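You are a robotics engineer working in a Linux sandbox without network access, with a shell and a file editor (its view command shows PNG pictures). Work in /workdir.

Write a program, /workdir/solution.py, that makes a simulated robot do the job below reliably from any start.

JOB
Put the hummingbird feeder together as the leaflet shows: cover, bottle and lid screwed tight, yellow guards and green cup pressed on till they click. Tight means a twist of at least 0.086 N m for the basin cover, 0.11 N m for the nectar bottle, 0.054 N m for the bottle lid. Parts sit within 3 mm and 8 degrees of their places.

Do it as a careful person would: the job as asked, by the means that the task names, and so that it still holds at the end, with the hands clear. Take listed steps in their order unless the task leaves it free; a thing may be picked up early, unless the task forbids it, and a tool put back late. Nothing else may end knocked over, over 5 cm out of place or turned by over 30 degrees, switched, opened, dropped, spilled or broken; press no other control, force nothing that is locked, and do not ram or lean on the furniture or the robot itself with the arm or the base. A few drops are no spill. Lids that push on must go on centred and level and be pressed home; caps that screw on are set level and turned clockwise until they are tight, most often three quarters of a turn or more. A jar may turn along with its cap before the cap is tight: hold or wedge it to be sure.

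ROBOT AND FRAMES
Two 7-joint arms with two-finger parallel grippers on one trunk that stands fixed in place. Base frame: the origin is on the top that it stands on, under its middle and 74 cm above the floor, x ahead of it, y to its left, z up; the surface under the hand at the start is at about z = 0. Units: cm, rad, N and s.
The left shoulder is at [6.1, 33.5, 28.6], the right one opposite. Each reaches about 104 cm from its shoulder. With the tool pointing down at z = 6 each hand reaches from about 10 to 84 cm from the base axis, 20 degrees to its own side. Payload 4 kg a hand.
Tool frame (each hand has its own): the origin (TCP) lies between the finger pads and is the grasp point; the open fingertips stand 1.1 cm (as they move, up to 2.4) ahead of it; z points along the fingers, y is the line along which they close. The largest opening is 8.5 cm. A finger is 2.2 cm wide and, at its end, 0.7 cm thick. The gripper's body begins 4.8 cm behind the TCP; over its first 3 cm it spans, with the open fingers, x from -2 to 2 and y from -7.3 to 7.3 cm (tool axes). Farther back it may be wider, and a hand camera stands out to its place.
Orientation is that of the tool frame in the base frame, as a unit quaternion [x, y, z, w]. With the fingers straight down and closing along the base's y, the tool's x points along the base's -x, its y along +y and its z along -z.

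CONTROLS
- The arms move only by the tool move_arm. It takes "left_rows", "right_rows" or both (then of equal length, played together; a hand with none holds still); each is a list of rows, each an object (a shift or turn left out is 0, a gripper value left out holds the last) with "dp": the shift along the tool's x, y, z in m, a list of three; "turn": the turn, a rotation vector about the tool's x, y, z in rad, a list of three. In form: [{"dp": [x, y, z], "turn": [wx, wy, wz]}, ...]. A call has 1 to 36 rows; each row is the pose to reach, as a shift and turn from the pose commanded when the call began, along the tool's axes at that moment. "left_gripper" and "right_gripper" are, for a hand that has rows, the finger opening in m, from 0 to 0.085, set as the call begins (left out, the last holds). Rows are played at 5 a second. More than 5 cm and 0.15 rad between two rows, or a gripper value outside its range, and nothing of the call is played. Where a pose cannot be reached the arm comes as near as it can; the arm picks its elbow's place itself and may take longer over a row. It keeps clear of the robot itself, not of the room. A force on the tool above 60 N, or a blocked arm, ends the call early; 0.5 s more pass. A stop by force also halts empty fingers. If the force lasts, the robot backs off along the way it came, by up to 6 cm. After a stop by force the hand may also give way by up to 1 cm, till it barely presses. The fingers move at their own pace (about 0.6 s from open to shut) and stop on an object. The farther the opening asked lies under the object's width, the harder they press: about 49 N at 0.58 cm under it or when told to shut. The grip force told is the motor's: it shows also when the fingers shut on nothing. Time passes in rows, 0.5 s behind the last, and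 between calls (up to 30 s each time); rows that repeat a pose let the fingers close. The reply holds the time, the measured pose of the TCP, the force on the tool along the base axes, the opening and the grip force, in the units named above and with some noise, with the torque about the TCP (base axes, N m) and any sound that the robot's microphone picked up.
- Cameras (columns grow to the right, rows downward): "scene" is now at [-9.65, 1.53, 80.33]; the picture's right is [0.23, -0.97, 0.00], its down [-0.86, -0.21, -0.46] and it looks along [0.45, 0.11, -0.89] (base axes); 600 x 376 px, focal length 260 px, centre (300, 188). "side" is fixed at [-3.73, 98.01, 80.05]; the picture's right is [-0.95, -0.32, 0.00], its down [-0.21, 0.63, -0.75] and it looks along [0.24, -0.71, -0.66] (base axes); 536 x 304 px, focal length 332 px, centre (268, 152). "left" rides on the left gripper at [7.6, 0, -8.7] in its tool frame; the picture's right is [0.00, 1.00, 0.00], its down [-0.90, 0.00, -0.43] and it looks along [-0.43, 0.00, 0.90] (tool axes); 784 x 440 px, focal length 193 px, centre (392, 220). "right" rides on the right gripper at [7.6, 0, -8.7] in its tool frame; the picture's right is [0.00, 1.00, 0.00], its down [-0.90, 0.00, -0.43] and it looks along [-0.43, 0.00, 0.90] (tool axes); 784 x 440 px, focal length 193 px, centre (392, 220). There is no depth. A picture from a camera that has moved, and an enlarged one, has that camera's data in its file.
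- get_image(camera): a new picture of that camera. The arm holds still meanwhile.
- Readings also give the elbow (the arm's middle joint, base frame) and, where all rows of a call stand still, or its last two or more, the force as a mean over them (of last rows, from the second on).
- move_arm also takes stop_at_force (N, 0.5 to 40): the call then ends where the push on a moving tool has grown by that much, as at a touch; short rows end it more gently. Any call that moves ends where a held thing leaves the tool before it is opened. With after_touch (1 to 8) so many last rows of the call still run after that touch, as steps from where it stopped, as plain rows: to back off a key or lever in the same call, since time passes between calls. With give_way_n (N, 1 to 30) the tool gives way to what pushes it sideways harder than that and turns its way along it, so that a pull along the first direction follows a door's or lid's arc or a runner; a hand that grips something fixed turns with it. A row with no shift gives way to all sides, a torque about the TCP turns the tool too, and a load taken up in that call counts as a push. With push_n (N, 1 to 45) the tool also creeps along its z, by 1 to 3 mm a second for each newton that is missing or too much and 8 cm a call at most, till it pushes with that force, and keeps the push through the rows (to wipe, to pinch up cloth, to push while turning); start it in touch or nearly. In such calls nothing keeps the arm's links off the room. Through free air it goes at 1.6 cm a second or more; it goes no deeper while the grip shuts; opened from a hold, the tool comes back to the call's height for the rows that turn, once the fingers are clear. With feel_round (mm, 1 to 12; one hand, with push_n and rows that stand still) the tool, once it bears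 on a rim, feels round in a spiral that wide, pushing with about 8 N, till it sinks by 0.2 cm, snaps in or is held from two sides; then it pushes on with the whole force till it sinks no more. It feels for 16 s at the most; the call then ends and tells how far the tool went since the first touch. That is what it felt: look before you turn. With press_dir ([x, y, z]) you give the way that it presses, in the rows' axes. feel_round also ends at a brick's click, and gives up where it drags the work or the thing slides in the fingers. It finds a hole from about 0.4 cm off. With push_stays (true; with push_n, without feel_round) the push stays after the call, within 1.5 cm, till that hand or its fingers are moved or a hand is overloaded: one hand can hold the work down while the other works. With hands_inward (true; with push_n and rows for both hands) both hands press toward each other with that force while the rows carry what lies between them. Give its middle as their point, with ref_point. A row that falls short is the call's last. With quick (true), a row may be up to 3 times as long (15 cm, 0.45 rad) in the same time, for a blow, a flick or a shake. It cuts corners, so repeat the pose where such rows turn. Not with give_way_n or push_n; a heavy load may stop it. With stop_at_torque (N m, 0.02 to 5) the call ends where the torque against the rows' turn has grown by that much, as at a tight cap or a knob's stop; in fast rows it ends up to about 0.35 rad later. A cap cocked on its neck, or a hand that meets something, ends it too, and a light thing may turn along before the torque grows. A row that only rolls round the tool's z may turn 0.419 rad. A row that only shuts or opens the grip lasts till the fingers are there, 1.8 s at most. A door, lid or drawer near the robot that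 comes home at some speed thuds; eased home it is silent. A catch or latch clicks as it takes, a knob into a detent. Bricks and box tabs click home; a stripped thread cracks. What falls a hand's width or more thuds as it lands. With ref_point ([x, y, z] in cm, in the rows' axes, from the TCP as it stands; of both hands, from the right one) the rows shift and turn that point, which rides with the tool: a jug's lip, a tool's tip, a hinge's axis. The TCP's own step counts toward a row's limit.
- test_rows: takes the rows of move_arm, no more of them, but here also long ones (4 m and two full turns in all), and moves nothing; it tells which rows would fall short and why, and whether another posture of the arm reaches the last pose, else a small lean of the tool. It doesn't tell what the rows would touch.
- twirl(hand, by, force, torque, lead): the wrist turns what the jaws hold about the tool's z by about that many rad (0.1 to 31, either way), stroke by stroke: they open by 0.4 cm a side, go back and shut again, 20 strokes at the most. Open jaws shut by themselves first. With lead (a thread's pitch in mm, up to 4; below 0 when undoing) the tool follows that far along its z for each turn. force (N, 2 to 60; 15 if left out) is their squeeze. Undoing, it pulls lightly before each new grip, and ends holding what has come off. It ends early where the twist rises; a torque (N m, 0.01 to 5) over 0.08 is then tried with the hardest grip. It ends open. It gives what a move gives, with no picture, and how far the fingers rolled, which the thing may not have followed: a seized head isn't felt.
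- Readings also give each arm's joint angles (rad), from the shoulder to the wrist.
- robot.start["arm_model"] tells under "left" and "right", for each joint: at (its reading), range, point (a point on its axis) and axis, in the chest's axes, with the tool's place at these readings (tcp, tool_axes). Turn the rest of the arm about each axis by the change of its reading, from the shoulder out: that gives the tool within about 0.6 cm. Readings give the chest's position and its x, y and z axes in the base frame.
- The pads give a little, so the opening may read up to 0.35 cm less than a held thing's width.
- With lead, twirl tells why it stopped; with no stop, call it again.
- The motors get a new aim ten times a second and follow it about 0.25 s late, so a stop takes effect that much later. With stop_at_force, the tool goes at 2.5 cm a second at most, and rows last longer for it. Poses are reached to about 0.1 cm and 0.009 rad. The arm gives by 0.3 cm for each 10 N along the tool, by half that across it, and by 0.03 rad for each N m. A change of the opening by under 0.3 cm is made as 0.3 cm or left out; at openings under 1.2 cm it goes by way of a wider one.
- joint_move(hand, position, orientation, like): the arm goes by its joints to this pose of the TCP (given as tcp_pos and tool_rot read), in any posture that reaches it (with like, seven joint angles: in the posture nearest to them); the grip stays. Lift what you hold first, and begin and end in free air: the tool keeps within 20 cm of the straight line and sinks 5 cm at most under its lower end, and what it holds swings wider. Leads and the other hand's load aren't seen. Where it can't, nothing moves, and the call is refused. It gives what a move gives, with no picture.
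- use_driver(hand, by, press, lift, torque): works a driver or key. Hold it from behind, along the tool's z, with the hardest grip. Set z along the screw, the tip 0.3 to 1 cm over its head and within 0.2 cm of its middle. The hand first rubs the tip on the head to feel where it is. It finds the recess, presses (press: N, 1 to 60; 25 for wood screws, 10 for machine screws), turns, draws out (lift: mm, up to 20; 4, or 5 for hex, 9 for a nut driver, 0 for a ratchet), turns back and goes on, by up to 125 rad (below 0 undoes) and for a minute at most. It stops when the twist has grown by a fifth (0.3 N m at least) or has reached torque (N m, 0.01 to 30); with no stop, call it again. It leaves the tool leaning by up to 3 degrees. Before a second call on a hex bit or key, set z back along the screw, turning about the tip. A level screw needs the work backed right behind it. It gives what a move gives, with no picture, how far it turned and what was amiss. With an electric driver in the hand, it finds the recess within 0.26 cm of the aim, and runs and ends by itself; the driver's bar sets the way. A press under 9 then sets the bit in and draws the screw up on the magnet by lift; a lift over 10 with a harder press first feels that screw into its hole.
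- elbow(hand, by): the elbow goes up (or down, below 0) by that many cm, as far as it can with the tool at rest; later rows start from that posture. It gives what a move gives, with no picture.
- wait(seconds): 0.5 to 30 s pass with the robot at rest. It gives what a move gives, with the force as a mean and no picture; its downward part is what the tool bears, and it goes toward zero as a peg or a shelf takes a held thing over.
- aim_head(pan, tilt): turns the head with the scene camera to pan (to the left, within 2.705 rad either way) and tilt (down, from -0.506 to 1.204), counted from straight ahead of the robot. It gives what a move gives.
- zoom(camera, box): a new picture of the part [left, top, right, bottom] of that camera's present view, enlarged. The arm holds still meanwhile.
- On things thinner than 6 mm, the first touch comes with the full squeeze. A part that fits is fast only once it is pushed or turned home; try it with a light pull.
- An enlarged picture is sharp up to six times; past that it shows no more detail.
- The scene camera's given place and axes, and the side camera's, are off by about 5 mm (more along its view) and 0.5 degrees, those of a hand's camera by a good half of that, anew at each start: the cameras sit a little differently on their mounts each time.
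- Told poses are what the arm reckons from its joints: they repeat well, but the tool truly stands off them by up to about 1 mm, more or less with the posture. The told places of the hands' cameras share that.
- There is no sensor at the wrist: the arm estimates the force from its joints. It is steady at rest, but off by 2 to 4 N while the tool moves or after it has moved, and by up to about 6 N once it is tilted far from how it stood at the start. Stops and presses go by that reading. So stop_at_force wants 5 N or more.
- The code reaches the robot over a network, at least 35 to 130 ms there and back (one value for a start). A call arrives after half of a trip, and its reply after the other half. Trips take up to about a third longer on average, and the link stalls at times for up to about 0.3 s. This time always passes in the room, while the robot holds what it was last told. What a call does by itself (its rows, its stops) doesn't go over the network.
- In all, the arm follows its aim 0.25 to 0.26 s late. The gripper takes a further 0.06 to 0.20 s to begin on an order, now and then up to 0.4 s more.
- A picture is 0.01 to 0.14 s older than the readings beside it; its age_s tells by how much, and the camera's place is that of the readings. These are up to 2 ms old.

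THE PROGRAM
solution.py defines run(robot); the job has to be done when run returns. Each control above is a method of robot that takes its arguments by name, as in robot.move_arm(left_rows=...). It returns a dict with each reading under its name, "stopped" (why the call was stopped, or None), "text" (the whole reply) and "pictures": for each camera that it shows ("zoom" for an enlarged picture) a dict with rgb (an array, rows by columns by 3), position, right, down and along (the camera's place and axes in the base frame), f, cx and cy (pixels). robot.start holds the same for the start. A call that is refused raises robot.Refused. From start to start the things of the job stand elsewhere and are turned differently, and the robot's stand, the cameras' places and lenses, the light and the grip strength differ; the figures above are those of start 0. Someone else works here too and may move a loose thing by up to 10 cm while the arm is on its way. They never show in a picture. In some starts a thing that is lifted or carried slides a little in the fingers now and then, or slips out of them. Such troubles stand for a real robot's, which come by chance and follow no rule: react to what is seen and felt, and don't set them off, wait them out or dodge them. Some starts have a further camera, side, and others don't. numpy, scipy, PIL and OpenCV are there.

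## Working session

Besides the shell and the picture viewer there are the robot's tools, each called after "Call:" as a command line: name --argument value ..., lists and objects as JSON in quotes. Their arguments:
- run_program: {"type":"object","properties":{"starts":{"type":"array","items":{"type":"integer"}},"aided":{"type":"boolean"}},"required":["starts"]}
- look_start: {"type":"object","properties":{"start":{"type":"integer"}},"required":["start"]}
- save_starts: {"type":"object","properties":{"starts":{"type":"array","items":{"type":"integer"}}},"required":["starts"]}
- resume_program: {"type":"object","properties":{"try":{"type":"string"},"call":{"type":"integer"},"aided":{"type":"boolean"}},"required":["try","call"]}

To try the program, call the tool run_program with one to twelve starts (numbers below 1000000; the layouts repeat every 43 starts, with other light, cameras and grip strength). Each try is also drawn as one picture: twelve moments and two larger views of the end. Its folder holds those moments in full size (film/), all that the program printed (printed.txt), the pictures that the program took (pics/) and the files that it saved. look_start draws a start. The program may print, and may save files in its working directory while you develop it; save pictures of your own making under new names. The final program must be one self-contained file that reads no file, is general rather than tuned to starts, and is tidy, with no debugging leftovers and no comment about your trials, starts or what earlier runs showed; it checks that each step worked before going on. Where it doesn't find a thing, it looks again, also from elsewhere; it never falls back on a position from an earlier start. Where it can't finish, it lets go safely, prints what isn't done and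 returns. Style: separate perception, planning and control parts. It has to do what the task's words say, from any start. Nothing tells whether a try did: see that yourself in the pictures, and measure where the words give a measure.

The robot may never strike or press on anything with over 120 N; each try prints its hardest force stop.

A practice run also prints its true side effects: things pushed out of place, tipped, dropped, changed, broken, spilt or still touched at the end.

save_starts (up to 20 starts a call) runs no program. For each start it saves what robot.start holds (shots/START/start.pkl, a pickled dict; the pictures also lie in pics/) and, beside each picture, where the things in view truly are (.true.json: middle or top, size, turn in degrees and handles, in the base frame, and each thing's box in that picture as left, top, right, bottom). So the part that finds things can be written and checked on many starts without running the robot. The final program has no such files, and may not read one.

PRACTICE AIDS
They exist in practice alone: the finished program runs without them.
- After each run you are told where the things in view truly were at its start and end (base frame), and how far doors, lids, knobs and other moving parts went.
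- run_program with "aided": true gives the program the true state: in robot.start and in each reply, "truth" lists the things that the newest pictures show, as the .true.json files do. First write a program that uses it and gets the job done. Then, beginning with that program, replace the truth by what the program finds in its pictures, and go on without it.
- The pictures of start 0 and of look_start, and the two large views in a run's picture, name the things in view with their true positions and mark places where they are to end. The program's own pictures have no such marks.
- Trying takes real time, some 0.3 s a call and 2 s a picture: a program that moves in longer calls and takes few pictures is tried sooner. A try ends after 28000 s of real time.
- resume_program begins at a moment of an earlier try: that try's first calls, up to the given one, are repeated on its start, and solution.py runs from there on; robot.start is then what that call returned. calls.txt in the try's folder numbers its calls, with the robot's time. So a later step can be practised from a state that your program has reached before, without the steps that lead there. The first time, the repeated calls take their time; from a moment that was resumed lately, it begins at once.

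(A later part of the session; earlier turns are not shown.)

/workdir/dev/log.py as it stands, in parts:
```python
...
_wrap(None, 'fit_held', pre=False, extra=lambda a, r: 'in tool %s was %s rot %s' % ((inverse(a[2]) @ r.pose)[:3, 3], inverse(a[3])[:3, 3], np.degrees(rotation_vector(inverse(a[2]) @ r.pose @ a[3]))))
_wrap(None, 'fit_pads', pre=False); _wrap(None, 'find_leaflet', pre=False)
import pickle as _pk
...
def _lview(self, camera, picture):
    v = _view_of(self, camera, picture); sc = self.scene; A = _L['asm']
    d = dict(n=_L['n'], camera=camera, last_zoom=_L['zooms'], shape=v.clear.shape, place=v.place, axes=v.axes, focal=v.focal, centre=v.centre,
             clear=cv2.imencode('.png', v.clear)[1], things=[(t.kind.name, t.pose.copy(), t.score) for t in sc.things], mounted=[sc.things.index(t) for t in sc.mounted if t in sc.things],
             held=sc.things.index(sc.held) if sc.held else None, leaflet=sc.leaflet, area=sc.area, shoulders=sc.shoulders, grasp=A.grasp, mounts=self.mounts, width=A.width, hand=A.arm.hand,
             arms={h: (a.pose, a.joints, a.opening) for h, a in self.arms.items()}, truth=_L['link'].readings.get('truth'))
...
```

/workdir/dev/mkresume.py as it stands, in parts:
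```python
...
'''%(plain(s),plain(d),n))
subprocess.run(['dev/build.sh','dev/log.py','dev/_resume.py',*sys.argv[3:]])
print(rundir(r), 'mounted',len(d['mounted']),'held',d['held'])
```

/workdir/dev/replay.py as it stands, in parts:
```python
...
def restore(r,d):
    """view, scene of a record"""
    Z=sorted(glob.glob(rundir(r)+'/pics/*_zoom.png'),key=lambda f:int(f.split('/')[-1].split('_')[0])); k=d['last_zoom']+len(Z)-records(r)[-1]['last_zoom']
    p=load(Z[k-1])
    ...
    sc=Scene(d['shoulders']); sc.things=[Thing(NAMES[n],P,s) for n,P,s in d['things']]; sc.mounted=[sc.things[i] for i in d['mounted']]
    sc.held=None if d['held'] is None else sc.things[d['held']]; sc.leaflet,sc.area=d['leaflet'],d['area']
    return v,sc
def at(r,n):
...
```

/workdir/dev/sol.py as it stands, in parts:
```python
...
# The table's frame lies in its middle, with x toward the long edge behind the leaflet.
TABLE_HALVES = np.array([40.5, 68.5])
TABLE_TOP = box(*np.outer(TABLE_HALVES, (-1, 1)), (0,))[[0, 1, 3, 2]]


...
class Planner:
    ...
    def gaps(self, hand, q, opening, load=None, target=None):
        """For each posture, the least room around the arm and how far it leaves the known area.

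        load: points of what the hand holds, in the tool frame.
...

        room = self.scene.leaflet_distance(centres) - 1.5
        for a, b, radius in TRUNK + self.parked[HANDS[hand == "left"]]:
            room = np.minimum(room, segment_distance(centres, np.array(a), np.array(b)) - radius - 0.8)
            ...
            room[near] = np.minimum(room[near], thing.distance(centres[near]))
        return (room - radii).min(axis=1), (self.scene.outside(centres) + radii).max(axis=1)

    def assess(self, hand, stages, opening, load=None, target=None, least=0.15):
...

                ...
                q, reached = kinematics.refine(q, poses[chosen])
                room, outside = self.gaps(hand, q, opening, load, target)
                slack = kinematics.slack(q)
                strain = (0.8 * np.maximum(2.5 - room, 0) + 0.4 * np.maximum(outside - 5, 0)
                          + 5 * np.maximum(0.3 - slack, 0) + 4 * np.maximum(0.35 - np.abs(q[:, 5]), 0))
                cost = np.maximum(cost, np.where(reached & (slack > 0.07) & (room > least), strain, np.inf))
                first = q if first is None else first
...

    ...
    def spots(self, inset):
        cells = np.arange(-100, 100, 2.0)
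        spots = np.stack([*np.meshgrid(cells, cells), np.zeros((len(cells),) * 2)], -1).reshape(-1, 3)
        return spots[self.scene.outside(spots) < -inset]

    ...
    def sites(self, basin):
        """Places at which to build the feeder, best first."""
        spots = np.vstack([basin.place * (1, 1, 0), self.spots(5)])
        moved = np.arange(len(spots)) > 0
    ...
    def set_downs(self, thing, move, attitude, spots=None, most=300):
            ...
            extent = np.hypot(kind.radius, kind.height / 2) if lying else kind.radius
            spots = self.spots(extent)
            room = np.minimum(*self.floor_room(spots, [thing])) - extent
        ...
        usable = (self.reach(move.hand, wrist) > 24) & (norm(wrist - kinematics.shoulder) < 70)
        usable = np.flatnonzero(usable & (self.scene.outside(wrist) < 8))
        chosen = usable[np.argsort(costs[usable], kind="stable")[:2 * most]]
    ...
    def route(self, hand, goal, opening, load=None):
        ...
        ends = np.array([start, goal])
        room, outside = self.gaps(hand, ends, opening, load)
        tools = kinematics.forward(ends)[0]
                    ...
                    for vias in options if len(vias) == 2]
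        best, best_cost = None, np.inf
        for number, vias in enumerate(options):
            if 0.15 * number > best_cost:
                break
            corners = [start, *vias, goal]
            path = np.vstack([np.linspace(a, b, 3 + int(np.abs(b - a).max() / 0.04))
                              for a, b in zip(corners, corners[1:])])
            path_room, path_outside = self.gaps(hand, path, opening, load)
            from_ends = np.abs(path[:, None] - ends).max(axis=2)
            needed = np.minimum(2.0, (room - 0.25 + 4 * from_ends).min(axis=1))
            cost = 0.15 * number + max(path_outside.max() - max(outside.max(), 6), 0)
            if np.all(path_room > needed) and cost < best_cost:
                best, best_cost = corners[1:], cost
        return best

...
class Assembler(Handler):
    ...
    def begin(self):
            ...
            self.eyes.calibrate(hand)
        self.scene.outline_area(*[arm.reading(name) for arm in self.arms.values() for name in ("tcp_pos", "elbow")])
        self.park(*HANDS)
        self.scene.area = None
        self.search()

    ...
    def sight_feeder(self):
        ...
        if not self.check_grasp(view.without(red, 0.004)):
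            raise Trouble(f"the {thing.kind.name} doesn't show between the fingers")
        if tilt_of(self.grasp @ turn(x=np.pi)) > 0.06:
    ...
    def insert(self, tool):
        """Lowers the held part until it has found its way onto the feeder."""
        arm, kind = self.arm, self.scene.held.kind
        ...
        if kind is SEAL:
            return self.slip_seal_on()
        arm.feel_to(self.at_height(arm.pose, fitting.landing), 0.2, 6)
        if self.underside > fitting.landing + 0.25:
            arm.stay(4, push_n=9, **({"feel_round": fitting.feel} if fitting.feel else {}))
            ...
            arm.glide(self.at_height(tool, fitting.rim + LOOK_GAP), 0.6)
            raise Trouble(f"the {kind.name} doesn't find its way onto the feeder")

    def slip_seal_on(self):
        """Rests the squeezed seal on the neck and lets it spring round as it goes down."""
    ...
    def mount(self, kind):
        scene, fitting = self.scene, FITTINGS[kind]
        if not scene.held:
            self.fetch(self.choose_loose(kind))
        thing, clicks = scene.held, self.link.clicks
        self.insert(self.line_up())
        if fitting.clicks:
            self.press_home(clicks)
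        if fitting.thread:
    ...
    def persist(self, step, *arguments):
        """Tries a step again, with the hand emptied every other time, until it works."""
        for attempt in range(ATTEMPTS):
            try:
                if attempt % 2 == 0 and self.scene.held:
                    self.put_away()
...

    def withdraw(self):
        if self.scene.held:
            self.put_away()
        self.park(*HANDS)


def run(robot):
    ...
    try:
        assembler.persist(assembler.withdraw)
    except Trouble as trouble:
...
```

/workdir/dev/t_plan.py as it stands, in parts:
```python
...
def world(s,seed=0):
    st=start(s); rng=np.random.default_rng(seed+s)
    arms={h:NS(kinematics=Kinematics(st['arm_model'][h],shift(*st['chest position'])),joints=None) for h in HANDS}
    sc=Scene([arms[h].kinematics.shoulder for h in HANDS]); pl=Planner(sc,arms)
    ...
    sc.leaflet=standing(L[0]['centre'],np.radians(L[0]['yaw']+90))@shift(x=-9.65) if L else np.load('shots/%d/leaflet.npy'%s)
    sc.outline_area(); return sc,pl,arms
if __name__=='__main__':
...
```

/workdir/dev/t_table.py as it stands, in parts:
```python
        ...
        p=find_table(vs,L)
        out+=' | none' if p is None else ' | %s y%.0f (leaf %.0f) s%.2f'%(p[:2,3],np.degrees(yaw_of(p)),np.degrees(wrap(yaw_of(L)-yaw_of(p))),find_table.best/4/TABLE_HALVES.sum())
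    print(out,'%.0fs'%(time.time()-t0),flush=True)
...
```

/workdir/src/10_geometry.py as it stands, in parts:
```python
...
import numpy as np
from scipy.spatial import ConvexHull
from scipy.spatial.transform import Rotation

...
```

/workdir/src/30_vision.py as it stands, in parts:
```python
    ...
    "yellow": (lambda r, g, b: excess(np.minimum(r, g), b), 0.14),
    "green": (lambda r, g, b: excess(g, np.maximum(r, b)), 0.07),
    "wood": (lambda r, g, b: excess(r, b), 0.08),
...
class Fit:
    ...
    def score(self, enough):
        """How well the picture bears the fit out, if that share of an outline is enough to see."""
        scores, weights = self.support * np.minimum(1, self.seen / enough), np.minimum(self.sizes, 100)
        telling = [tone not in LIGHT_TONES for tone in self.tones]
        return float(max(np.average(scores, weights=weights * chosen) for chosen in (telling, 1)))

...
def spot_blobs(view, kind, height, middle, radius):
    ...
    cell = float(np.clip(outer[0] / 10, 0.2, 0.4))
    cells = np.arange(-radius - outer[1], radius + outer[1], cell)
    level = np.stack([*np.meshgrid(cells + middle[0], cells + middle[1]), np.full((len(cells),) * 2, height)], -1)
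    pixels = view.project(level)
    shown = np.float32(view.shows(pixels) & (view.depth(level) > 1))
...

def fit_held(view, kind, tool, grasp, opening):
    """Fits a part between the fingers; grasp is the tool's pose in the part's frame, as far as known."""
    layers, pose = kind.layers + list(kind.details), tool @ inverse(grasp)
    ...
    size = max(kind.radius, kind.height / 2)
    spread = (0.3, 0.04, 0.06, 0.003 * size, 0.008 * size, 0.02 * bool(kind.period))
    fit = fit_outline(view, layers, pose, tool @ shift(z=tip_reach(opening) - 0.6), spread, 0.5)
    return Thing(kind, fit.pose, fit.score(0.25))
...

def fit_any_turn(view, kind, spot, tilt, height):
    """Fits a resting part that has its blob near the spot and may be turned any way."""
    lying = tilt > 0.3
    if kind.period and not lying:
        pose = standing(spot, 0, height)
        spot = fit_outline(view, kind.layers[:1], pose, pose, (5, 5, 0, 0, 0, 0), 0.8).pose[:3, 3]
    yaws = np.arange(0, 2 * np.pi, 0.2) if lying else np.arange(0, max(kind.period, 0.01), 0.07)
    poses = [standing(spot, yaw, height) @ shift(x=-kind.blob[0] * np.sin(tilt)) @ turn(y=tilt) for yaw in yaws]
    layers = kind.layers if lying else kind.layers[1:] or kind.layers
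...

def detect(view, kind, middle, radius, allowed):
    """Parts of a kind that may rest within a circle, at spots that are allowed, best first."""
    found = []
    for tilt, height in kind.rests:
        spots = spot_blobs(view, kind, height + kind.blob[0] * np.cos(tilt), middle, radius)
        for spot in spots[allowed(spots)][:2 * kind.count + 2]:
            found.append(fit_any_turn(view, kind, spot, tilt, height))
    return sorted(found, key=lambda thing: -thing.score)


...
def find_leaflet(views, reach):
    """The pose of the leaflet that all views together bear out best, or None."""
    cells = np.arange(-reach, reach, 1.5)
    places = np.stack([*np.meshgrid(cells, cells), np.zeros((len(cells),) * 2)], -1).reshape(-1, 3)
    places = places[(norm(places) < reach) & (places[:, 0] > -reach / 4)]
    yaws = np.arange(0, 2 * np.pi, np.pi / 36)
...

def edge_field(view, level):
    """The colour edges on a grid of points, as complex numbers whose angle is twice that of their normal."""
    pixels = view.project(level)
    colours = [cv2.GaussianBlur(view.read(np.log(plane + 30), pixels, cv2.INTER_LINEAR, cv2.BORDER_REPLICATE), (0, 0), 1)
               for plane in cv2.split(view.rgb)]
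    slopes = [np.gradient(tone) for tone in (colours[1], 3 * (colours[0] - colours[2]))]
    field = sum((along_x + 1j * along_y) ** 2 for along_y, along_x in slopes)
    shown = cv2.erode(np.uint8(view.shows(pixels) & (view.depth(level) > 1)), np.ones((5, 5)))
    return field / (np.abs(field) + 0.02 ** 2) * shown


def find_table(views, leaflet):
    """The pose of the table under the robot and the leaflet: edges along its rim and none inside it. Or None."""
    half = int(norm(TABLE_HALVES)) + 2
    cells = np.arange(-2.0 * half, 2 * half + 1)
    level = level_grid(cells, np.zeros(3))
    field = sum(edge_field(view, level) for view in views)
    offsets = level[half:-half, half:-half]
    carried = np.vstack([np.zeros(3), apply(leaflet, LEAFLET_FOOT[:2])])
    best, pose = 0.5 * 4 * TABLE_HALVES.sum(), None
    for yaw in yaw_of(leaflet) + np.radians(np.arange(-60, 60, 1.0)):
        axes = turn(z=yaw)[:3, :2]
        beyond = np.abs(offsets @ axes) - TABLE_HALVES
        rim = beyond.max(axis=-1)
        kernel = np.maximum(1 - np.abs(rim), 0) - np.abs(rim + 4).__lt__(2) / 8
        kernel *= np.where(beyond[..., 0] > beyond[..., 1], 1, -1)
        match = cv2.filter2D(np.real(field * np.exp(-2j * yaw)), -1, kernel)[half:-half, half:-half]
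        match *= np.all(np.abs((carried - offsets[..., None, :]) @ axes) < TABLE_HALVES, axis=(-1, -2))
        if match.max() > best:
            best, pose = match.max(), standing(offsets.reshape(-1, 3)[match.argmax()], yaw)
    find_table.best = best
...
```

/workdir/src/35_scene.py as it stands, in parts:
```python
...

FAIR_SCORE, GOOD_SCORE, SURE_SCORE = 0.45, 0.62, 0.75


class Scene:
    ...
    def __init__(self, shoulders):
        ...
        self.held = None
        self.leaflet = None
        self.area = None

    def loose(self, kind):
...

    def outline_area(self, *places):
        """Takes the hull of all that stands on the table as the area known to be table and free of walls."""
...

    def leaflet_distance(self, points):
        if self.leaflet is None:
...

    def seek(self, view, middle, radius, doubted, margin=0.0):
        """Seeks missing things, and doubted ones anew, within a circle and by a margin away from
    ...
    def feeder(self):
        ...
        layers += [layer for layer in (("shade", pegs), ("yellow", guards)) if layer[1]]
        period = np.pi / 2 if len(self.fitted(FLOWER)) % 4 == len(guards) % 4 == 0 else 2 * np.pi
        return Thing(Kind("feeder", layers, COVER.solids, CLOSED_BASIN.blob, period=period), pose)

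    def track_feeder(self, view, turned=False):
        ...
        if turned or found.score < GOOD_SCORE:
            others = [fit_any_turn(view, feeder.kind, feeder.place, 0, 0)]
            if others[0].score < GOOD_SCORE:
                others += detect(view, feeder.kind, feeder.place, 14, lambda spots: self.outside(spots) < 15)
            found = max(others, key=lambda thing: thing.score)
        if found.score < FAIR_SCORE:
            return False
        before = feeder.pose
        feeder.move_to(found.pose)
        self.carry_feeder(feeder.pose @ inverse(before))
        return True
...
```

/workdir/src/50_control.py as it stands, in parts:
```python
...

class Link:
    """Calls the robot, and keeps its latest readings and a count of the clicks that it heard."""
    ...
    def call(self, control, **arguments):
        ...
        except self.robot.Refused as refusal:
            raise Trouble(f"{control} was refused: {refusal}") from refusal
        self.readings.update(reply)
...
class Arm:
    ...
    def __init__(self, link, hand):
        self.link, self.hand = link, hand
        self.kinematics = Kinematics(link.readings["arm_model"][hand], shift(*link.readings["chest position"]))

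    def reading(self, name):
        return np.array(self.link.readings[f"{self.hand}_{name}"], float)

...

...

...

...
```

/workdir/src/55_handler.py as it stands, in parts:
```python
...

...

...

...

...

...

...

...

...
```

```bash
cd /workdir && cat > /tmp/e.py <<'E'
import sys; sys.path.insert(0,'dev')
from ed import sub
sub('20','TABLE_HALVES = np.array([40.5, 68.5])','TABLE_HALVES = np.array([41.0, 68.0])')
sub('20','''TABLE_TOP = box(*np.outer(TABLE_HALVES, (-1, 1)), (0,))[[0, 1, 3, 2]]
''','')
sub('30','''    "green": (lambda r, g, b: excess(g, np.maximum(r, b)), 0.07),''','''    "green": (lambda r, g, b: excess(2 * g, b + np.maximum(0.75 * r, b)), 0.07),''')
sub('30','''        """How well the picture bears the fit out, if that share of an outline is enough to see."""
        scores, weights = self.support * np.minimum(1, self.seen / enough), np.minimum(self.sizes, 100)
        telling = [tone not in LIGHT_TONES for tone in self.tones]
        return float(max(np.average(scores, weights=weights * chosen) for chosen in (telling, 1)))''',
'''        """How well the picture bears the fit out, if that share of the first outline is enough to see."""
        shown = np.minimum(1, self.seen / enough)
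        weights = np.minimum(self.sizes, 100) * shown + 1e-6
        telling = [tone not in LIGHT_TONES for tone in self.tones]
        return float(shown[0] * max(np.average(self.support, weights=weights * chosen) for chosen in (telling, 1)))''')
sub('30','''    cells = np.arange(-radius - outer[1], radius + outer[1], cell)
    level = np.stack([*np.meshgrid(cells + middle[0], cells + middle[1]), np.full((len(cells),) * 2, height)], -1)
''','''    level = level_grid(np.arange(-radius - outer[1], radius + outer[1], cell), np.append(middle[:2], height))
''')
sub('30','''def fit_held(view, kind, tool, grasp, opening):
    """Fits a part between the fingers; grasp is the tool's pose in the part's frame, as far as known."""''',
'''def fit_held(view, kind, tool, grasp, opening, slide=0.06):
    """Fits a part between the fingers; grasp is the tool's pose in the part's frame, as far as known,
    and slide is how far the part may be off along the fingers."""''')
sub('30','spread = (0.3, 0.04, 0.06, 0.003','spread = (0.3, 0.04, slide, 0.003')
sub('30','''tip_reach(opening) - 0.6), spread, 0.5)''','''tip_reach(opening) - 0.6), spread, 0.5 + slide / 2)''')
sub('30','''def fit_any_turn(view, kind, spot, tilt, height):
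    """Fits a resting part that has its blob near the spot and may be turned any way."""''','''def fit_any_turn(view, kind, spot, tilt, height, yaw=0.0):
    """Fits a resting part that has its blob near the spot and may be turned any way from the yaw."""''')
sub('30','''        pose = standing(spot, 0, height)
''','''        pose = standing(spot, yaw, height)
''')
sub('30','''    yaws = np.arange(0, 2 * np.pi, 0.2) if lying else np.arange(0, max(kind.period, 0.01), 0.07)
    poses = [standing(spot, yaw, height) @ shift(x=-kind.blob[0] * np.sin(tilt)) @ turn(y=tilt) for yaw in yaws]''',
'''    turns = np.arange(0, 2 * np.pi, 0.2) if lying else np.arange(0, kind.period + 0.01, 0.07) - kind.period / 2
    poses = [standing(spot, yaw + by, height) @ shift(x=-kind.blob[0] * np.sin(tilt)) @ turn(y=tilt) for by in turns]''')
sub('30','''def detect(view, kind, middle, radius, allowed):
    """Parts of a kind that may rest within a circle, at spots that are allowed, best first."""
    found = []
    for tilt, height in kind.rests:
        spots = spot_blobs(view, kind, height + kind.blob[0] * np.cos(tilt), middle, radius)
        for spot in spots[allowed(spots)][:2 * kind.count + 2]:
            found.append(fit_any_turn(view, kind, spot, tilt, height))
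    return sorted(found, key=lambda thing: -thing.score)
''','''def detect(view, kind, middle, radius, allowed, yaw=0.0):
    """Parts of a kind that may rest within a circle, at spots that are allowed, best first."""
    found = []
    for tilt, height in kind.rests:
        for rise in (0.0, 1.5) if kind is BOTTLE and tilt else (0.0,):
            spots = spot_blobs(view, kind, height + kind.blob[0] * np.cos(tilt) + rise, middle, radius)
            for spot in spots[allowed(spots)][:2 * kind.count + 2]:
                found.append(fit_any_turn(view, kind, spot, tilt, height, yaw))
    return sorted(found, key=lambda thing: -thing.score)


def weigh(views, guess):
    """The guess as refitted in the view that bears it out best, scored by how much all views speak for it."""
    fits = [fit_resting(view, guess.kind, guess.pose, 1.0) for view in views if view.share_seen(guess) > 0.5]
    best = max(fits, key=lambda thing: thing.score, default=guess)
    return Thing(guess.kind, best.pose, sum(max(thing.score - 0.55, -0.25) for thing in fits))
''')
sub('30','''    cells = np.arange(-reach, reach, 1.5)
    places = np.stack([*np.meshgrid(cells, cells), np.zeros((len(cells),) * 2)], -1).reshape(-1, 3)
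''','''    places = level_grid(np.arange(-reach, reach, 1.5), 0).reshape(-1, 3)
''')
s=open('src/30_vision.py').read(); s=s[:s.index('def edge_field')]
s+='''def edge_field(view, level):
    """The colour edges on a grid of points, as complex numbers whose angle is twice that of their normal."""
    pixels = view.project(level)
    tones = [cv2.GaussianBlur(gain * view.sample(tone, pixels), (0, 0), 1) for tone, gain in (("white", 1), ("wood", 5))]
    field = sum((along_x + 1j * along_y) ** 2 for along_y, along_x in map(np.gradient, tones))
    shown = cv2.erode(np.uint8(view.shows(pixels) & (view.depth(level) > 1)), np.ones((5, 5)))
    return field / (np.abs(field) + 0.02 ** 2) * shown


def find_table(views, leaflet):
    """The pose of the table under the robot and the leaflet, with edges along its rim and none inside; or None."""
    half = int(norm(TABLE_HALVES)) + 2
    level = level_grid(np.arange(-2.0 * half, 2 * half + 1), 0)
    field = sum(edge_field(view, level) for view in views)
    offsets = level[half:-half, half:-half]
    carried = np.vstack([np.zeros(3), apply(leaflet, LEAFLET_FOOT[:2])])
    best, pose = 0.4 * 4 * TABLE_HALVES.sum(), None
    for yaw in yaw_of(leaflet) + np.radians(np.arange(-45, 45, 0.5)):
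        axes = turn(z=yaw)[:3, :2]
        beyond = np.abs(offsets @ axes) - TABLE_HALVES
        rim = beyond.max(axis=-1)
        kernel = (np.maximum(1 - np.abs(rim), 0) - (np.abs(rim + 5) < 2) / 8) * np.sign(beyond @ (1, -1))
        match = cv2.filter2D(np.real(field * np.exp(-2j * yaw)), -1, kernel)[half:-half, half:-half]
        match *= np.all(np.abs((carried - offsets[..., None, :]) @ axes) < TABLE_HALVES, axis=(-1, -2))
        if match.max() > best:
            best, pose = match.max(), standing(offsets.reshape(-1, 3)[match.argmax()], yaw)
    return pose


'''
open('src/30_vision.py','w').write(s)

# ---- scene
sub('35','''        self.leaflet = None
        self.area = None
''','''        self.leaflet, self.table = None, None
        self.refuted = []
''')
s=open('src/35_scene.py').read()
a,b=s.index('    def outline_area'),s.index('    def leaflet_distance')
s=s[:a]+'''    def find_furniture(self, views):
        """Finds the leaflet and the table, and tells whether it did."""
        if self.leaflet is None:
            self.leaflet = find_leaflet(views, ARM_REACH)
        if self.leaflet is not None:
            for view in views:
                self.hide_leaflet(view)
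            self.table = find_table(views, self.leaflet)
        return self.table is not None

    def outside(self, points):
        """How far points lie beyond the table's edges, seen from above."""
        return (np.abs(apply(inverse(self.table), points)[..., :2]) - TABLE_HALVES).max(axis=-1)

    def wall_distance(self, points):
        """A wall may rise just behind each edge of the table but the one that the leaflet faces."""
        if self.table is None:
            return np.full(points.shape[:-1], np.inf)
        x, y, _ = np.moveaxis(apply(inverse(self.table), points), -1, 0)
        return np.minimum(TABLE_HALVES[0] - x, TABLE_HALVES[1] - np.abs(y)) + WALL_GAP

'''+s[b:]
a,b=s.index('    def seek'),s.index('    @property\n    def site')
s=s[:a]+'''    def seek(self, view, middle, radius, doubted):
        """Seeks missing things, and doubted ones anew, within a circle. Returns those that it finds."""
        finds = []
        for kind in KINDS:
            if kind not in self.missing() and all(t.kind is not kind for t in doubted):
                continue
            for found in detect(view, kind, middle, radius, lambda spots: self.vacant(kind, spots, doubted)):
                former = min((t for t in doubted if t.kind is kind), default=None,
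                             key=lambda t: norm(t.middle - found.middle))
                near = former and norm(former.middle - found.middle) < 3
                if found.score < (GOOD_SCORE if near else SURE_SCORE):
                    continue
                if not self.vacant(kind, found.middle[None], doubted)[0]:
                    continue
                if near or former and kind not in self.missing():
                    doubted.remove(former)
                    former.move_to(found.pose)
                    finds.append(former)
                elif kind in self.missing():
                    self.things.append(found)
                    finds.append(found)
        return finds

    def survey(self, fresh, older):
        """Takes stock of the loose things anew, the large ones first. What was known and what the fresh
        views suggest is weighed in all views, and the guesses best borne out are kept."""
        known = [t for kind in KINDS for t in self.loose(kind)]
        self.things = [t for t in self.things if t not in known]
        for small in (False, True):
            views = [view.without(self.things, 0.004) for view in fresh + older]
            guesses = []
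            for kind in [kind for kind in self.missing() if (kind.radius < 2.2) == small]:
                guesses += [(t, 0.3) for t in known if t.kind is kind]
                for view in views[:len(fresh)]:
                    found = detect(view, kind, self.table[:3, 3], norm(TABLE_HALVES), lambda s: self.vacant(kind, s))
                    guesses += [(t, 0.0) for t in found if t.score > GOOD_SCORE]
            things = [weigh(views, guess) for guess, _ in guesses]
            for thing, (_, credit) in zip(things, guesses):
                thing.score += credit - 0.6 * sum(t.kind is thing.kind and norm(t.middle - thing.middle) < 2
                                                  for t in self.refuted)
            for thing in sorted(things, key=lambda t: -t.score):
                if thing.score > 0.2 and thing.kind in self.missing() and self.vacant(thing.kind, thing.middle[None], (), 1)[0]:
                    self.things.append(thing)

    def vacant(self, kind, spots, doubted=(), margin=0.0):
        """Whether a part of the kind could lie at the spots, by a margin away from the like of it."""
        free = (self.outside(spots) < 0) & (self.leaflet_distance(spots) > 0)
        for other in self.obstacles():
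            if other not in doubted and {kind, other.kind} != {SEAL, BLOCK}:
                free &= other.floor_distance(spots) > margin * (other.kind is kind)
        if kind is SEAL:
            blocks = [norm((spots - block.place)[:, :2]) < 2.5 for block in self.loose(BLOCK)]
            free &= np.any(blocks, axis=0) == (spots[:, 2] > 1)
        return free

'''+s[b:]
s=s.replace('''FAIR_SCORE, GOOD_SCORE, SURE_SCORE = 0.45, 0.62, 0.75
''','''FAIR_SCORE, GOOD_SCORE, SURE_SCORE = 0.45, 0.62, 0.75
ARM_REACH, WALL_GAP = 112.0, 1.5
''')
open('src/35_scene.py','w').write(s)
sub('35','''        period = np.pi / 2 if len(self.fitted(FLOWER)) % 4 == len(guards) % 4 == 0 else 2 * np.pi
        return Thing(Kind("feeder", layers, COVER.solids, CLOSED_BASIN.blob, period=period), pose)''','''        return Thing(Kind("feeder", layers, COVER.solids, CLOSED_BASIN.blob, period=COVER.period), pose)''')
sub('35','''            others = [fit_any_turn(view, feeder.kind, feeder.place, 0, 0)]
            if others[0].score < GOOD_SCORE:
                others += detect(view, feeder.kind, feeder.place, 14, lambda spots: self.outside(spots) < 15)
''','''            others = [fit_any_turn(view, feeder.kind, feeder.place, 0, 0, yaw_of(feeder.pose))] + [found] * (not turned)
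            if others[0].score < GOOD_SCORE:
                others += detect(view, feeder.kind, feeder.place, 14, lambda s: self.outside(s) < 0, yaw_of(feeder.pose))
''')
sub('10','from scipy.spatial import ConvexHull\n','')

# ---- planner
sub('45','''        """For each posture, the least room around the arm and how far it leaves the known area.
''','''        """For each posture, the least room around the arm.
''')
sub('45','room = self.scene.leaflet_distance(centres) - 1.5\n','room = np.minimum(self.scene.leaflet_distance(centres) - 1.5, self.scene.wall_distance(centres))\n')
sub('45','''        return (room - radii).min(axis=1), (self.scene.outside(centres) + radii).max(axis=1)''','''        return (room - radii).min(axis=1)''')
sub('45','''                room, outside = self.gaps(hand, q, opening, load, target)
                slack = kinematics.slack(q)
                strain = (0.8 * np.maximum(2.5 - room, 0) + 0.4 * np.maximum(outside - 5, 0)
                          + 5 * np.maximum(0.3 - slack, 0) + 4 * np.maximum(0.35 - np.abs(q[:, 5]), 0))
''','''                room, slack = self.gaps(hand, q, opening, load, target), kinematics.slack(q)
                strain = 0.8 * np.maximum(2.5 - room, 0) + 5 * np.maximum(0.3 - slack, 0)
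                strain += 4 * np.maximum(0.35 - np.abs(q[:, 5]), 0)
                for bump in self.arms[hand].bumps:
                    strain += 30 * np.maximum(0.4 - np.abs(q - bump)[:, :4].max(axis=1), 0)
''')
sub('45','''        cells = np.arange(-100, 100, 2.0)
        spots = np.stack([*np.meshgrid(cells, cells), np.zeros((len(cells),) * 2)], -1).reshape(-1, 3)
''','''        spots = level_grid(np.arange(-100, 100, 2.0), 0).reshape(-1, 3)
''')
sub('45','self.spots(5)])','self.spots(14)])')
sub('45','spots = self.spots(extent)','spots = self.spots(extent + 6)')
sub('45','(self.scene.outside(wrist) < 8))','(self.scene.wall_distance(wrist) > LINK_RADIUS))')
sub('45','''        room, outside = self.gaps(hand, ends, opening, load)''','''        room = self.gaps(hand, ends, opening, load)''')
sub('45','''        best, best_cost = None, np.inf
        for number, vias in enumerate(options):
            if 0.15 * number > best_cost:
                break
''','''        for vias in options:
''')
sub('45','''            path_room, path_outside = self.gaps(hand, path, opening, load)
''','')
sub('45','''            cost = 0.15 * number + max(path_outside.max() - max(outside.max(), 6), 0)
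            if np.all(path_room > needed) and cost < best_cost:
                best, best_cost = corners[1:], cost
        return best''','''            if np.all(self.gaps(hand, path, opening, load) > needed):
                return corners[1:]
        return None''')

# ---- control
sub('50','''        self.kinematics = Kinematics(link.readings["arm_model"][hand], shift(*link.readings["chest position"]))
''','''        self.kinematics = Kinematics(link.readings["arm_model"][hand], shift(*link.readings["chest position"]))
        self.bumps = []
''')
sub('50','''    def play(self, steps, opening=None, **options):''','''    def rows(self, steps):
        return {f"{self.hand}_rows": [{"dp": (step[:3] / 100).tolist(), "turn": step[3:].tolist()} for step in steps]}

    def aim(self, posture, pose):
        return {"hand": self.hand, "position": pose[:3, 3].tolist(), "like": posture.tolist(),
                "orientation": Rotation.from_matrix(pose[:3, :3]).as_quat().tolist()}

    def move(self, control, **arguments):
        """Makes a move and tells whether it was stopped. An arm that meets the room goes back."""
        posture, pose = self.joints, self.pose
        reply = self.link.call(control, **arguments)
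        if "leant on" in reply["text"] or "outside" in (reply["stopped"] or ""):
            self.bumps.append(self.joints)
            if control == "joint_move":
                self.link.call(control, **self.aim(posture, pose))
            else:
                self.link.call(control, **self.rows(np.outer(np.arange(1, 25) / 24, self.step_to(pose))))
            raise Trouble(f"the {self.hand} arm met something")
        return bool(reply["stopped"])

    def play(self, steps, opening=None, **options):''')
sub('50','''        options[f"{self.hand}_rows"] = [{"dp": (step[:3] / 100).tolist(), "turn": step[3:].tolist()} for step in steps]
''','')
sub('50','''        return bool(self.link.call("move_arm", **options)["stopped"])''','''        return self.move("move_arm", **self.rows(steps), **options)''')
sub('50','''        target = self.kinematics.forward(posture)[0][0] if pose is None else pose
        try:
            self.link.call("joint_move", hand=self.hand, position=target[:3, 3].tolist(), like=posture.tolist(),
                           orientation=Rotation.from_matrix(target[:3, :3]).as_quat().tolist())
        except Trouble:
''','''        try:
            self.move("joint_move", **self.aim(posture, self.kinematics.forward(posture)[0][0] if pose is None else pose))
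        except Refusal:
''')
sub('50','''class Link:''','''class Refusal(Trouble):
    """The robot would not do what it was asked."""


class Link:''')
sub('50','raise Trouble(f"{control} was refused','raise Refusal(f"{control} was refused')
s=open('src/50_control.py').read(); s=s[:s.index('    def panorama')]
s+='''    def glance(self, camera):
        return self.view_of(camera, self.link.call("get_image", camera=camera)["pictures"][camera])

    def panorama(self, camera, whole):
        """The table as far as a camera's whole view shows it, pieced together from four enlarged pictures."""
        points = apply(self.scene.table, level_grid(np.linspace(-1, 1, 41), 0).reshape(-1, 3) * (*TABLE_HALVES, 0))
        pixels = whole.project(points[whole.depth(points) > 1])
        pixels = pixels[whole.shows(pixels)]
        if len(pixels) < 20:
            return whole
        low = np.maximum(pixels.min(axis=0) - 8, 0).astype(int)
        half = (np.minimum(pixels.max(axis=0) + 8, self.sizes[camera]).astype(int) - low) // 2
        tiles = [self.zoom(camera, low + half * at, low + half * at + half) for at in np.ndindex(2, 2)]
        centres = np.array([(tile["cx"], tile["cy"]) for tile in tiles])
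        corners, size = np.int32(np.rint(centres[0] - centres)), self.sizes[camera]
        rgb = np.zeros((*(corners[-1] + size)[::-1], 3), np.float32)
        for tile, (x, y) in zip(tiles, corners):
            middle = whole.centre + (size / 2 - (tile["cx"], tile["cy"])) * whole.focal / tile["f"]
            part = cv2.getRectSubPix(whole.rgb, tuple(np.int32(size * whole.focal / tile["f"])), tuple(middle))
            rgb[y:y + size[1], x:x + size[0]] = tile["rgb"] * part.mean(axis=(0, 1)) / tile["rgb"].mean(axis=(0, 1))
        return self.view_of(camera, {**tiles[0], "rgb": rgb})


'''
open('src/50_control.py','w').write(s)

# ---- handler
s=open('src/55_handler.py').read()
a,b=s.index('    def outlooks'),s.index('    def confirm')
s=s[:a]+'''    def outlooks(self):
        """Moves the cameras to one place after another, and names those that then see the table anew."""
        self.park(*HANDS)
        middle = 0.0 if self.scene.table is None else azimuth(self.scene.table[:3, 3] + (10, 0, 0))
        for number, (pan, tilt) in enumerate(HEAD_AIMS):
            self.link.call("aim_head", pan=float(middle + pan), tilt=tilt)
            yield ["scene"] if number else list(self.eyes.sizes)
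        for hand in HANDS:
            for bearing in np.radians([-70, -35, 0, 35, 70]):
                place = self.arms[hand].kinematics.shoulder * (1, 1, 0) + 36 * heading(bearing) + 32 * UP
                pose = pointing_down(place, bearing)
                if self.scene.table is not None and self.planner.posture_for(hand, pose, FULL_OPENING) is not None:
                    self.use(hand)
                    self.travel(pose)
                    yield [hand, "scene"]

    def search(self):
        """Takes stock of the table, from more and more places until nothing is missing."""
        scene, views = self.scene, []
        for cameras in self.outlooks():
            wholes = [self.eyes.glance(camera) for camera in cameras]
            if self.overviews is not None:
                self.overviews += wholes
                if not scene.find_furniture(self.overviews):
                    continue
                self.overviews = None
            fresh = [self.eyes.panorama(*pair) for pair in zip(cameras, wholes)]
            scene.survey(fresh, views)
            views += fresh
            if not scene.missing():
                break
        if scene.table is None:
            raise Trouble("the table and the leaflet don't show")

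'''+s[b:]
s=s.replace('''TABLE_REACH = 112.0
HEAD_AIMS = ((0.25, 1.1), (0.75, 0.95), (-0.3, 0.95))''','''HEAD_AIMS = ((0.0, 1.1), (0.5, 1.0), (-0.5, 1.0))''')
s=s.replace('''        self.grasp, self.width = None, None
''','''        self.grasp, self.width = None, None
        self.overviews = [self.eyes.view_of(camera, link.readings["pictures"][camera]) for camera in self.eyes.sizes]
''')
s=s.replace('''        self.scene.things.remove(thing)
        raise Trouble(f"the {thing.kind.name} is not where it was")''','''        self.scene.things.remove(thing)
        self.scene.refuted.append(thing)
        raise Trouble(f"the {thing.kind.name} is not where it was")''')
s=s.replace('''        """Refits the held thing between the fingers; tells whether it shows there."""
        thing, tool = self.scene.held, self.arm.pose
        found = fit_held(view, thing.kind, tool, self.grasp, self.arm.opening)
        if found.score > FAIR_SCORE:
            thing.pose, self.grasp = found.pose, inverse(found.pose) @ tool
        return found.score > FAIR_SCORE
''','''        """Refits the held thing between the fingers; tells whether it shows there and hasn't slid."""
        thing, tool = self.scene.held, self.arm.pose
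        firm, loose = (fit_held(view, thing.kind, tool, self.grasp, self.arm.opening, slide) for slide in (0.06, 1.0))
        slid = (loose.middle - firm.middle) @ tool[:3, 2] > 0.33 and loose.score > firm.score - 0.03
        found = loose if slid else firm
        if found.score > FAIR_SCORE:
            thing.pose, self.grasp = found.pose, inverse(found.pose) @ tool
        return found.score > FAIR_SCORE and not slid
''')
open('src/55_handler.py','w').write(s)
sub('60','''        self.scene.outline_area(*[arm.reading(name) for arm in self.arms.values() for name in ("tcp_pos", "elbow")])
        self.park(*HANDS)
        self.scene.area = None
        self.search()''','''        if self.overviews:
            self.scene.find_furniture(self.overviews)
        self.search()''')
sub('60','''doesn't show between the fingers")''','''isn't where it was between the fingers")''')
sub('60','''        thing, clicks = scene.held, self.link.clicks
        self.insert(self.line_up())
''','''        thing, clicks = scene.held, self.link.clicks
        if not (self.insert(self.line_up()) or self.insert(self.line_up())):
            raise Trouble(f"the {kind.name} doesn't find its way onto the feeder")
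''')
sub('60','''        if not scene.held:
            self.fetch(self.choose_loose(kind))
''','''        self.fetch(self.choose_loose(kind))
''')
sub('60','''        """Lowers the held part until it has found its way onto the feeder."""''','''        """Lowers the held part until it has found its way onto the feeder, and tells whether it has."""''')
sub('60','''            return self.slip_seal_on()
''','''            self.slip_seal_on()
            return True
''')
sub('60','''            raise Trouble(f"the {kind.name} doesn't find its way onto the feeder")

    def slip''','''            return False
        return True

    def slip''')
sub('60','''        """Tries a step again, with the hand emptied every other time, until it works."""
        for attempt in range(ATTEMPTS):
            try:
                if attempt % 2 == 0 and self.scene.held:''','''        """Tries a step again, with the hand emptied first, until it works."""
        for _ in range(ATTEMPTS):
            try:
                if self.scene.held:''')
sub('60','''    def withdraw(self):
        if self.scene.held:
            self.put_away()
        self.park(*HANDS)

''','')
sub('60','assembler.persist(assembler.withdraw)','assembler.persist(assembler.park, *HANDS)')
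sub('dev/log.py','area=sc.area','table=sc.table')
sub('dev/log.py',"_wrap(None, 'find_leaflet', pre=False)","_wrap(None, 'find_leaflet', pre=False); _wrap(None, 'find_table', pre=False); _wrap(Scene, 'survey', pre=False, extra=lambda a, r: _fmt([t for t in a[0].things if t not in a[0].mounted]) + ' missing %s' % [k.name for k in a[0].missing()])")
sub('dev/log.py',"""    v = _view_of(self, camera, picture); sc = self.scene; A = _L['asm']
""","""    v = _view_of(self, camera, picture); sc = self.scene; A = _L['asm']
    if not _L['link']: return v
""")
sub('dev/log.py',"clear=cv2.imencode('.png', v.clear)[1],","clear=cv2.imencode('.png', v.clear)[1], rgb=cv2.imencode('.png', np.uint8(np.clip(picture['rgb'], 0, 255)))[1],")
sub('dev/replay.py','''    Z=sorted(''','''    if 'rgb' in d: return restore2(d)
    Z=sorted(''')
sub('dev/replay.py','''sc.leaflet,sc.area=d['leaflet'],d['area']
    return v,sc''','''sc.leaflet,sc.table=d['leaflet'],np.load('shots/%d/table.npy'%(int(rundir(r).split('start')[1])%43))
    return v,sc
def restore2(d):
    v=View(dict(rgb=cv2.imdecode(d['rgb'],1),position=d['place'],right=d['axes'][:,0],down=d['axes'][:,1],along=d['axes'][:,2],f=d['focal'],cx=d['centre'][0]+.5,cy=d['centre'][1]+.5)); v.clear=cv2.imdecode(d['clear'],0)
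    sc=Scene(d['shoulders']); sc.things=[Thing(NAMES[n],P,s) for n,P,s in d['things']]; sc.mounted=[sc.things[i] for i in d['mounted']]
    sc.held=None if d['held'] is None else sc.things[d['held']]; sc.leaflet,sc.table=d['leaflet'],d['table']
    return v,sc''')
sub('dev/t_plan.py','sc.outline_area(); return',"sc.table=np.load('shots/%d/table.npy'%s); return")
sub('dev/t_plan.py',',joints=None)',',joints=None,bumps=[])')
sub('dev/t_table.py',"s%.2f'%(p[:2,3],np.degrees(yaw_of(p)),np.degrees(wrap(yaw_of(L)-yaw_of(p))),find_table.best/4/TABLE_HALVES.sum())","'%(p[:2,3],np.degrees(yaw_of(p)),np.degrees(wrap(yaw_of(L)-yaw_of(p))))")
E
python3 /tmp/e.py && dev/build.sh && export OMP_NUM_THREADS=1 && (python3 dev/t_table.py 0 20 > /tmp/a & python3 dev/t_table.py 20 43 > /tmp/b; wait; cat /tmp/a /tmp/b | grep -v "y-\?0 .*y-\?0 " | cut -c1-90); python3 dev/t_held.py 49_0 | grep moat; df -h /workdir | tail -1
```

```text
3 | [53. -2.] y-90 (leaf 0)  | [53. -2.] y-91 (leaf 0)  3s
4 | [45. -2.] y-90 (leaf -0)  | [44. -2.] y-91 (leaf 0)  3s
8 | [39. 21.] y-45 (leaf -7)  | [39. 22.] y-45 (leaf -7)  3s
9 | [32. 13.] y1 (leaf 0)  | [32. 13.] y1 (leaf 0)  3s
10 | [52. -2.] y-90 (leaf 2)  | [53. -2.] y-90 (leaf 2)  3s
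11 | [51. -2.] y-91 (leaf -4)  | [52. -1.] y-89 (leaf -7)  3s
12 | [32. 15.] y-45 (leaf -1)  | [32. 15.] y-45 (leaf -1)  3s
14 | [38. 21.] y-45 (leaf 4)  | [38. 21.] y-45 (leaf 4)  3s
17 | [55. -2.] y-90 (leaf -2)  | [55. -2.] y-90 (leaf -2)  3s
19 | [52. -2.] y-91 (leaf 1)  | [53. -2.] y-91 (leaf 1)  3s
22 | [53. -2.] y-90 (leaf -0)  | [53. -2.] y-90 (leaf -0)  3s
23 | [52. -2.] y-90 (leaf -2)  | [52. -2.] y-90 (leaf -2)  3s
24 | [31. 15.] y-45 (leaf -0)  | [31. 15.] y-45 (leaf -0)  3s
25 | [39. 22.] y-45 (leaf -8)  | [39. 23.] y-45 (leaf -8)  3s
26 | [53. -2.] y-90 (leaf 1)  | [53. -2.] y-90 (leaf 1)  3s
27 | [52. -3.] y-91 (leaf -2)  | [52. -2.] y-92 (leaf -2)  3s
31 | [52. -2.] y-91 (leaf -1)  | [52. -2.] y-91 (leaf 0)  3s
33 | [32. 23.] y1 (leaf -0)  | [32. 23.] y0 (leaf 0)  3s
34 | [38. 22.] y-45 (leaf -0)  | [38. 22.] y-45 (leaf -0)  3s
37 | [52. -2.] y-90 (leaf -3)  | [53. -2.] y-90 (leaf -3)  3s
38 | [41. -2.] y-90 (leaf 2)  | [43. -2.] y-90 (leaf 2)  3s
40 | [54. -1.] y-89 (leaf -0)  | [54. -1.] y-90 (leaf 0)  3s
41 | [55. -2.] y-90 (leaf 3)  | [53. -3.] y-91 (leaf 4)  4s
42 | [55. -1.] y-90 (leaf 0)  | [54. -2.] y-91 (leaf 2)  3s
49_0 468 moat | [-0.11  0.01  0.01] [ 0.  -0.4] 0.72 | [-0.16 -0.01  0.11] [-0. -0.] 0.77
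49_0 485 moat | [-0.07  0.01 -0.  ] [-0.  -0.2] 0.57 | [-0.39  0.    0.74] [-0.1 -0.6] 0.83
49_0 486 moat | [-0.07  0.   -0.  ] [-0.  -0.1] 0.97 | [-0.05  0.   -0.04] [-0.  -0.1] 0.97
49_0 489 moat | [-0.02  0.01 -0.  ] [-0.  -0.1] 1.00 | [-0.01  0.01 -0.02] [-0. -0.] 1.00
49_0 490 moat | [-0.01  0.01 -0.  ] [-0. -0.] 0.89 | [-0.01  0.01 -0.  ] [-0. -0.] 0.89
49_0 493 moat | [-0.13  0.01  0.01] [-0.  -0.2] 0.88 | [-0.48  0.01  0.79] [-0.  -0.5] 0.83
49_0 508 moat | [ 0.03 -0.01  0.03] [ 0.1 -0.4] 0.83 | [-0.02 -0.02  0.09] [ 0.1 -0.4] 0.84
49_0 509 moat | [ 0.02 -0.01  0.  ] [0.  0.1] 1.00 | [-0.02 -0.01  0.1 ] [0. 0.] 1.00
49_0 512 moat | [ 0.02 -0.    0.03] [ 0.1 -0.2] 0.82 | [-0.02 -0.01  0.1 ] [ 0.1 -0.1] 0.84
49_0 513 moat | [ 0.02 -0.    0.  ] [ 0. -0.] 1.00 | [-0.02 -0.    0.09] [0. 0.] 1.00
49_0 516 moat | [ 0.02 -0.    0.01] [-0.  -0.1] 0.68 | [-0.35 -0.    0.9 ] [-0.  -0.5] 0.84
49_0 532 moat | [ 0.03 -0.01  0.01] [ 0.  -0.4] 0.89 | [ 0.02 -0.01  0.03] [ 0.  -0.5] 0.88
49_0 533 moat | [ 0.04 -0.    0.  ] [ 0. -0.] 0.97 | [ 0.01 -0.    0.06] [ 0. -0.] 0.97
49_0 536 moat | [-0.05  0.02 -0.  ] [-0.  -0.1] 0.56 | [-0.3   0.03  0.59] [-0.2 -0.3] 0.73
49_0 537 moat | [-0.07  0.01 -0.  ] [-0. -0.] 0.83 | [-0.04  0.01 -0.08] [-0. -0.] 0.86
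49_0 540 moat | [-0.12  0.04  0.  ] [-0.1  0. ] 0.75 | [-0.06  0.06 -0.1 ] [-0.2 -0.3] 0.80
/dev/vda        252G  2.6G   79G   4% /
```

```bash
cd /workdir && cat > /tmp/t.py <<'E'
import sys; sys.path.insert(0,'dev')
from replay import *
ims=[]
for r,n in (('49_0',485),('49_0',516),('49_0',508)):
    v,sc,d=at(r,n); tool,_,op=d['arms'][d['hand']]
    c=v.project(sc.held.middle).astype(int); k=int(4.2/v.pixel_size(sc.held.middle)); print(k,[t for t in d['truth'] if 'moat' in t['name']])
    row=[]
    for sl in (0.06,1):
        f=fit_held(v,MOAT,tool,d['grasp'],op,sl); S=240/k
        im=overlay(v,[(MOAT.layers,f.pose)],S); im=np.pad(im,((300,300),(0,0),(0,0))); cc=(c*S).astype(int)+(0,300)
        row.append(im[cc[1]-240:cc[1]+240,cc[0]-240:cc[0]+240])
    ims.append(np.vstack(row))
cv2.imwrite('view/m.png',np.hstack(ims))
E
python3 /tmp/t.py
```

```text
121 [{'name': 'ant moat', 'centre': [27.2, 19.4, 23.0], 'size': [5.0, 5.0, 6.6], 'yaw': -133.0, 'tilt': 2, 'foot_top_z': [19.6, 26.3]}]
68 [{'name': 'ant moat', 'centre': [40.0, 36.0, 8.3], 'size': [5.0, 5.0, 6.6], 'yaw': 107.0, 'tilt': 0, 'foot_top_z': [5.0, 11.6]}]
119 [{'name': 'ant moat', 'centre': [33.2, 13.5, 23.0], 'size': [5.0, 5.0, 6.6], 'yaw': -43.0, 'tilt': 0, 'foot_top_z': [19.7, 26.3]}]
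```

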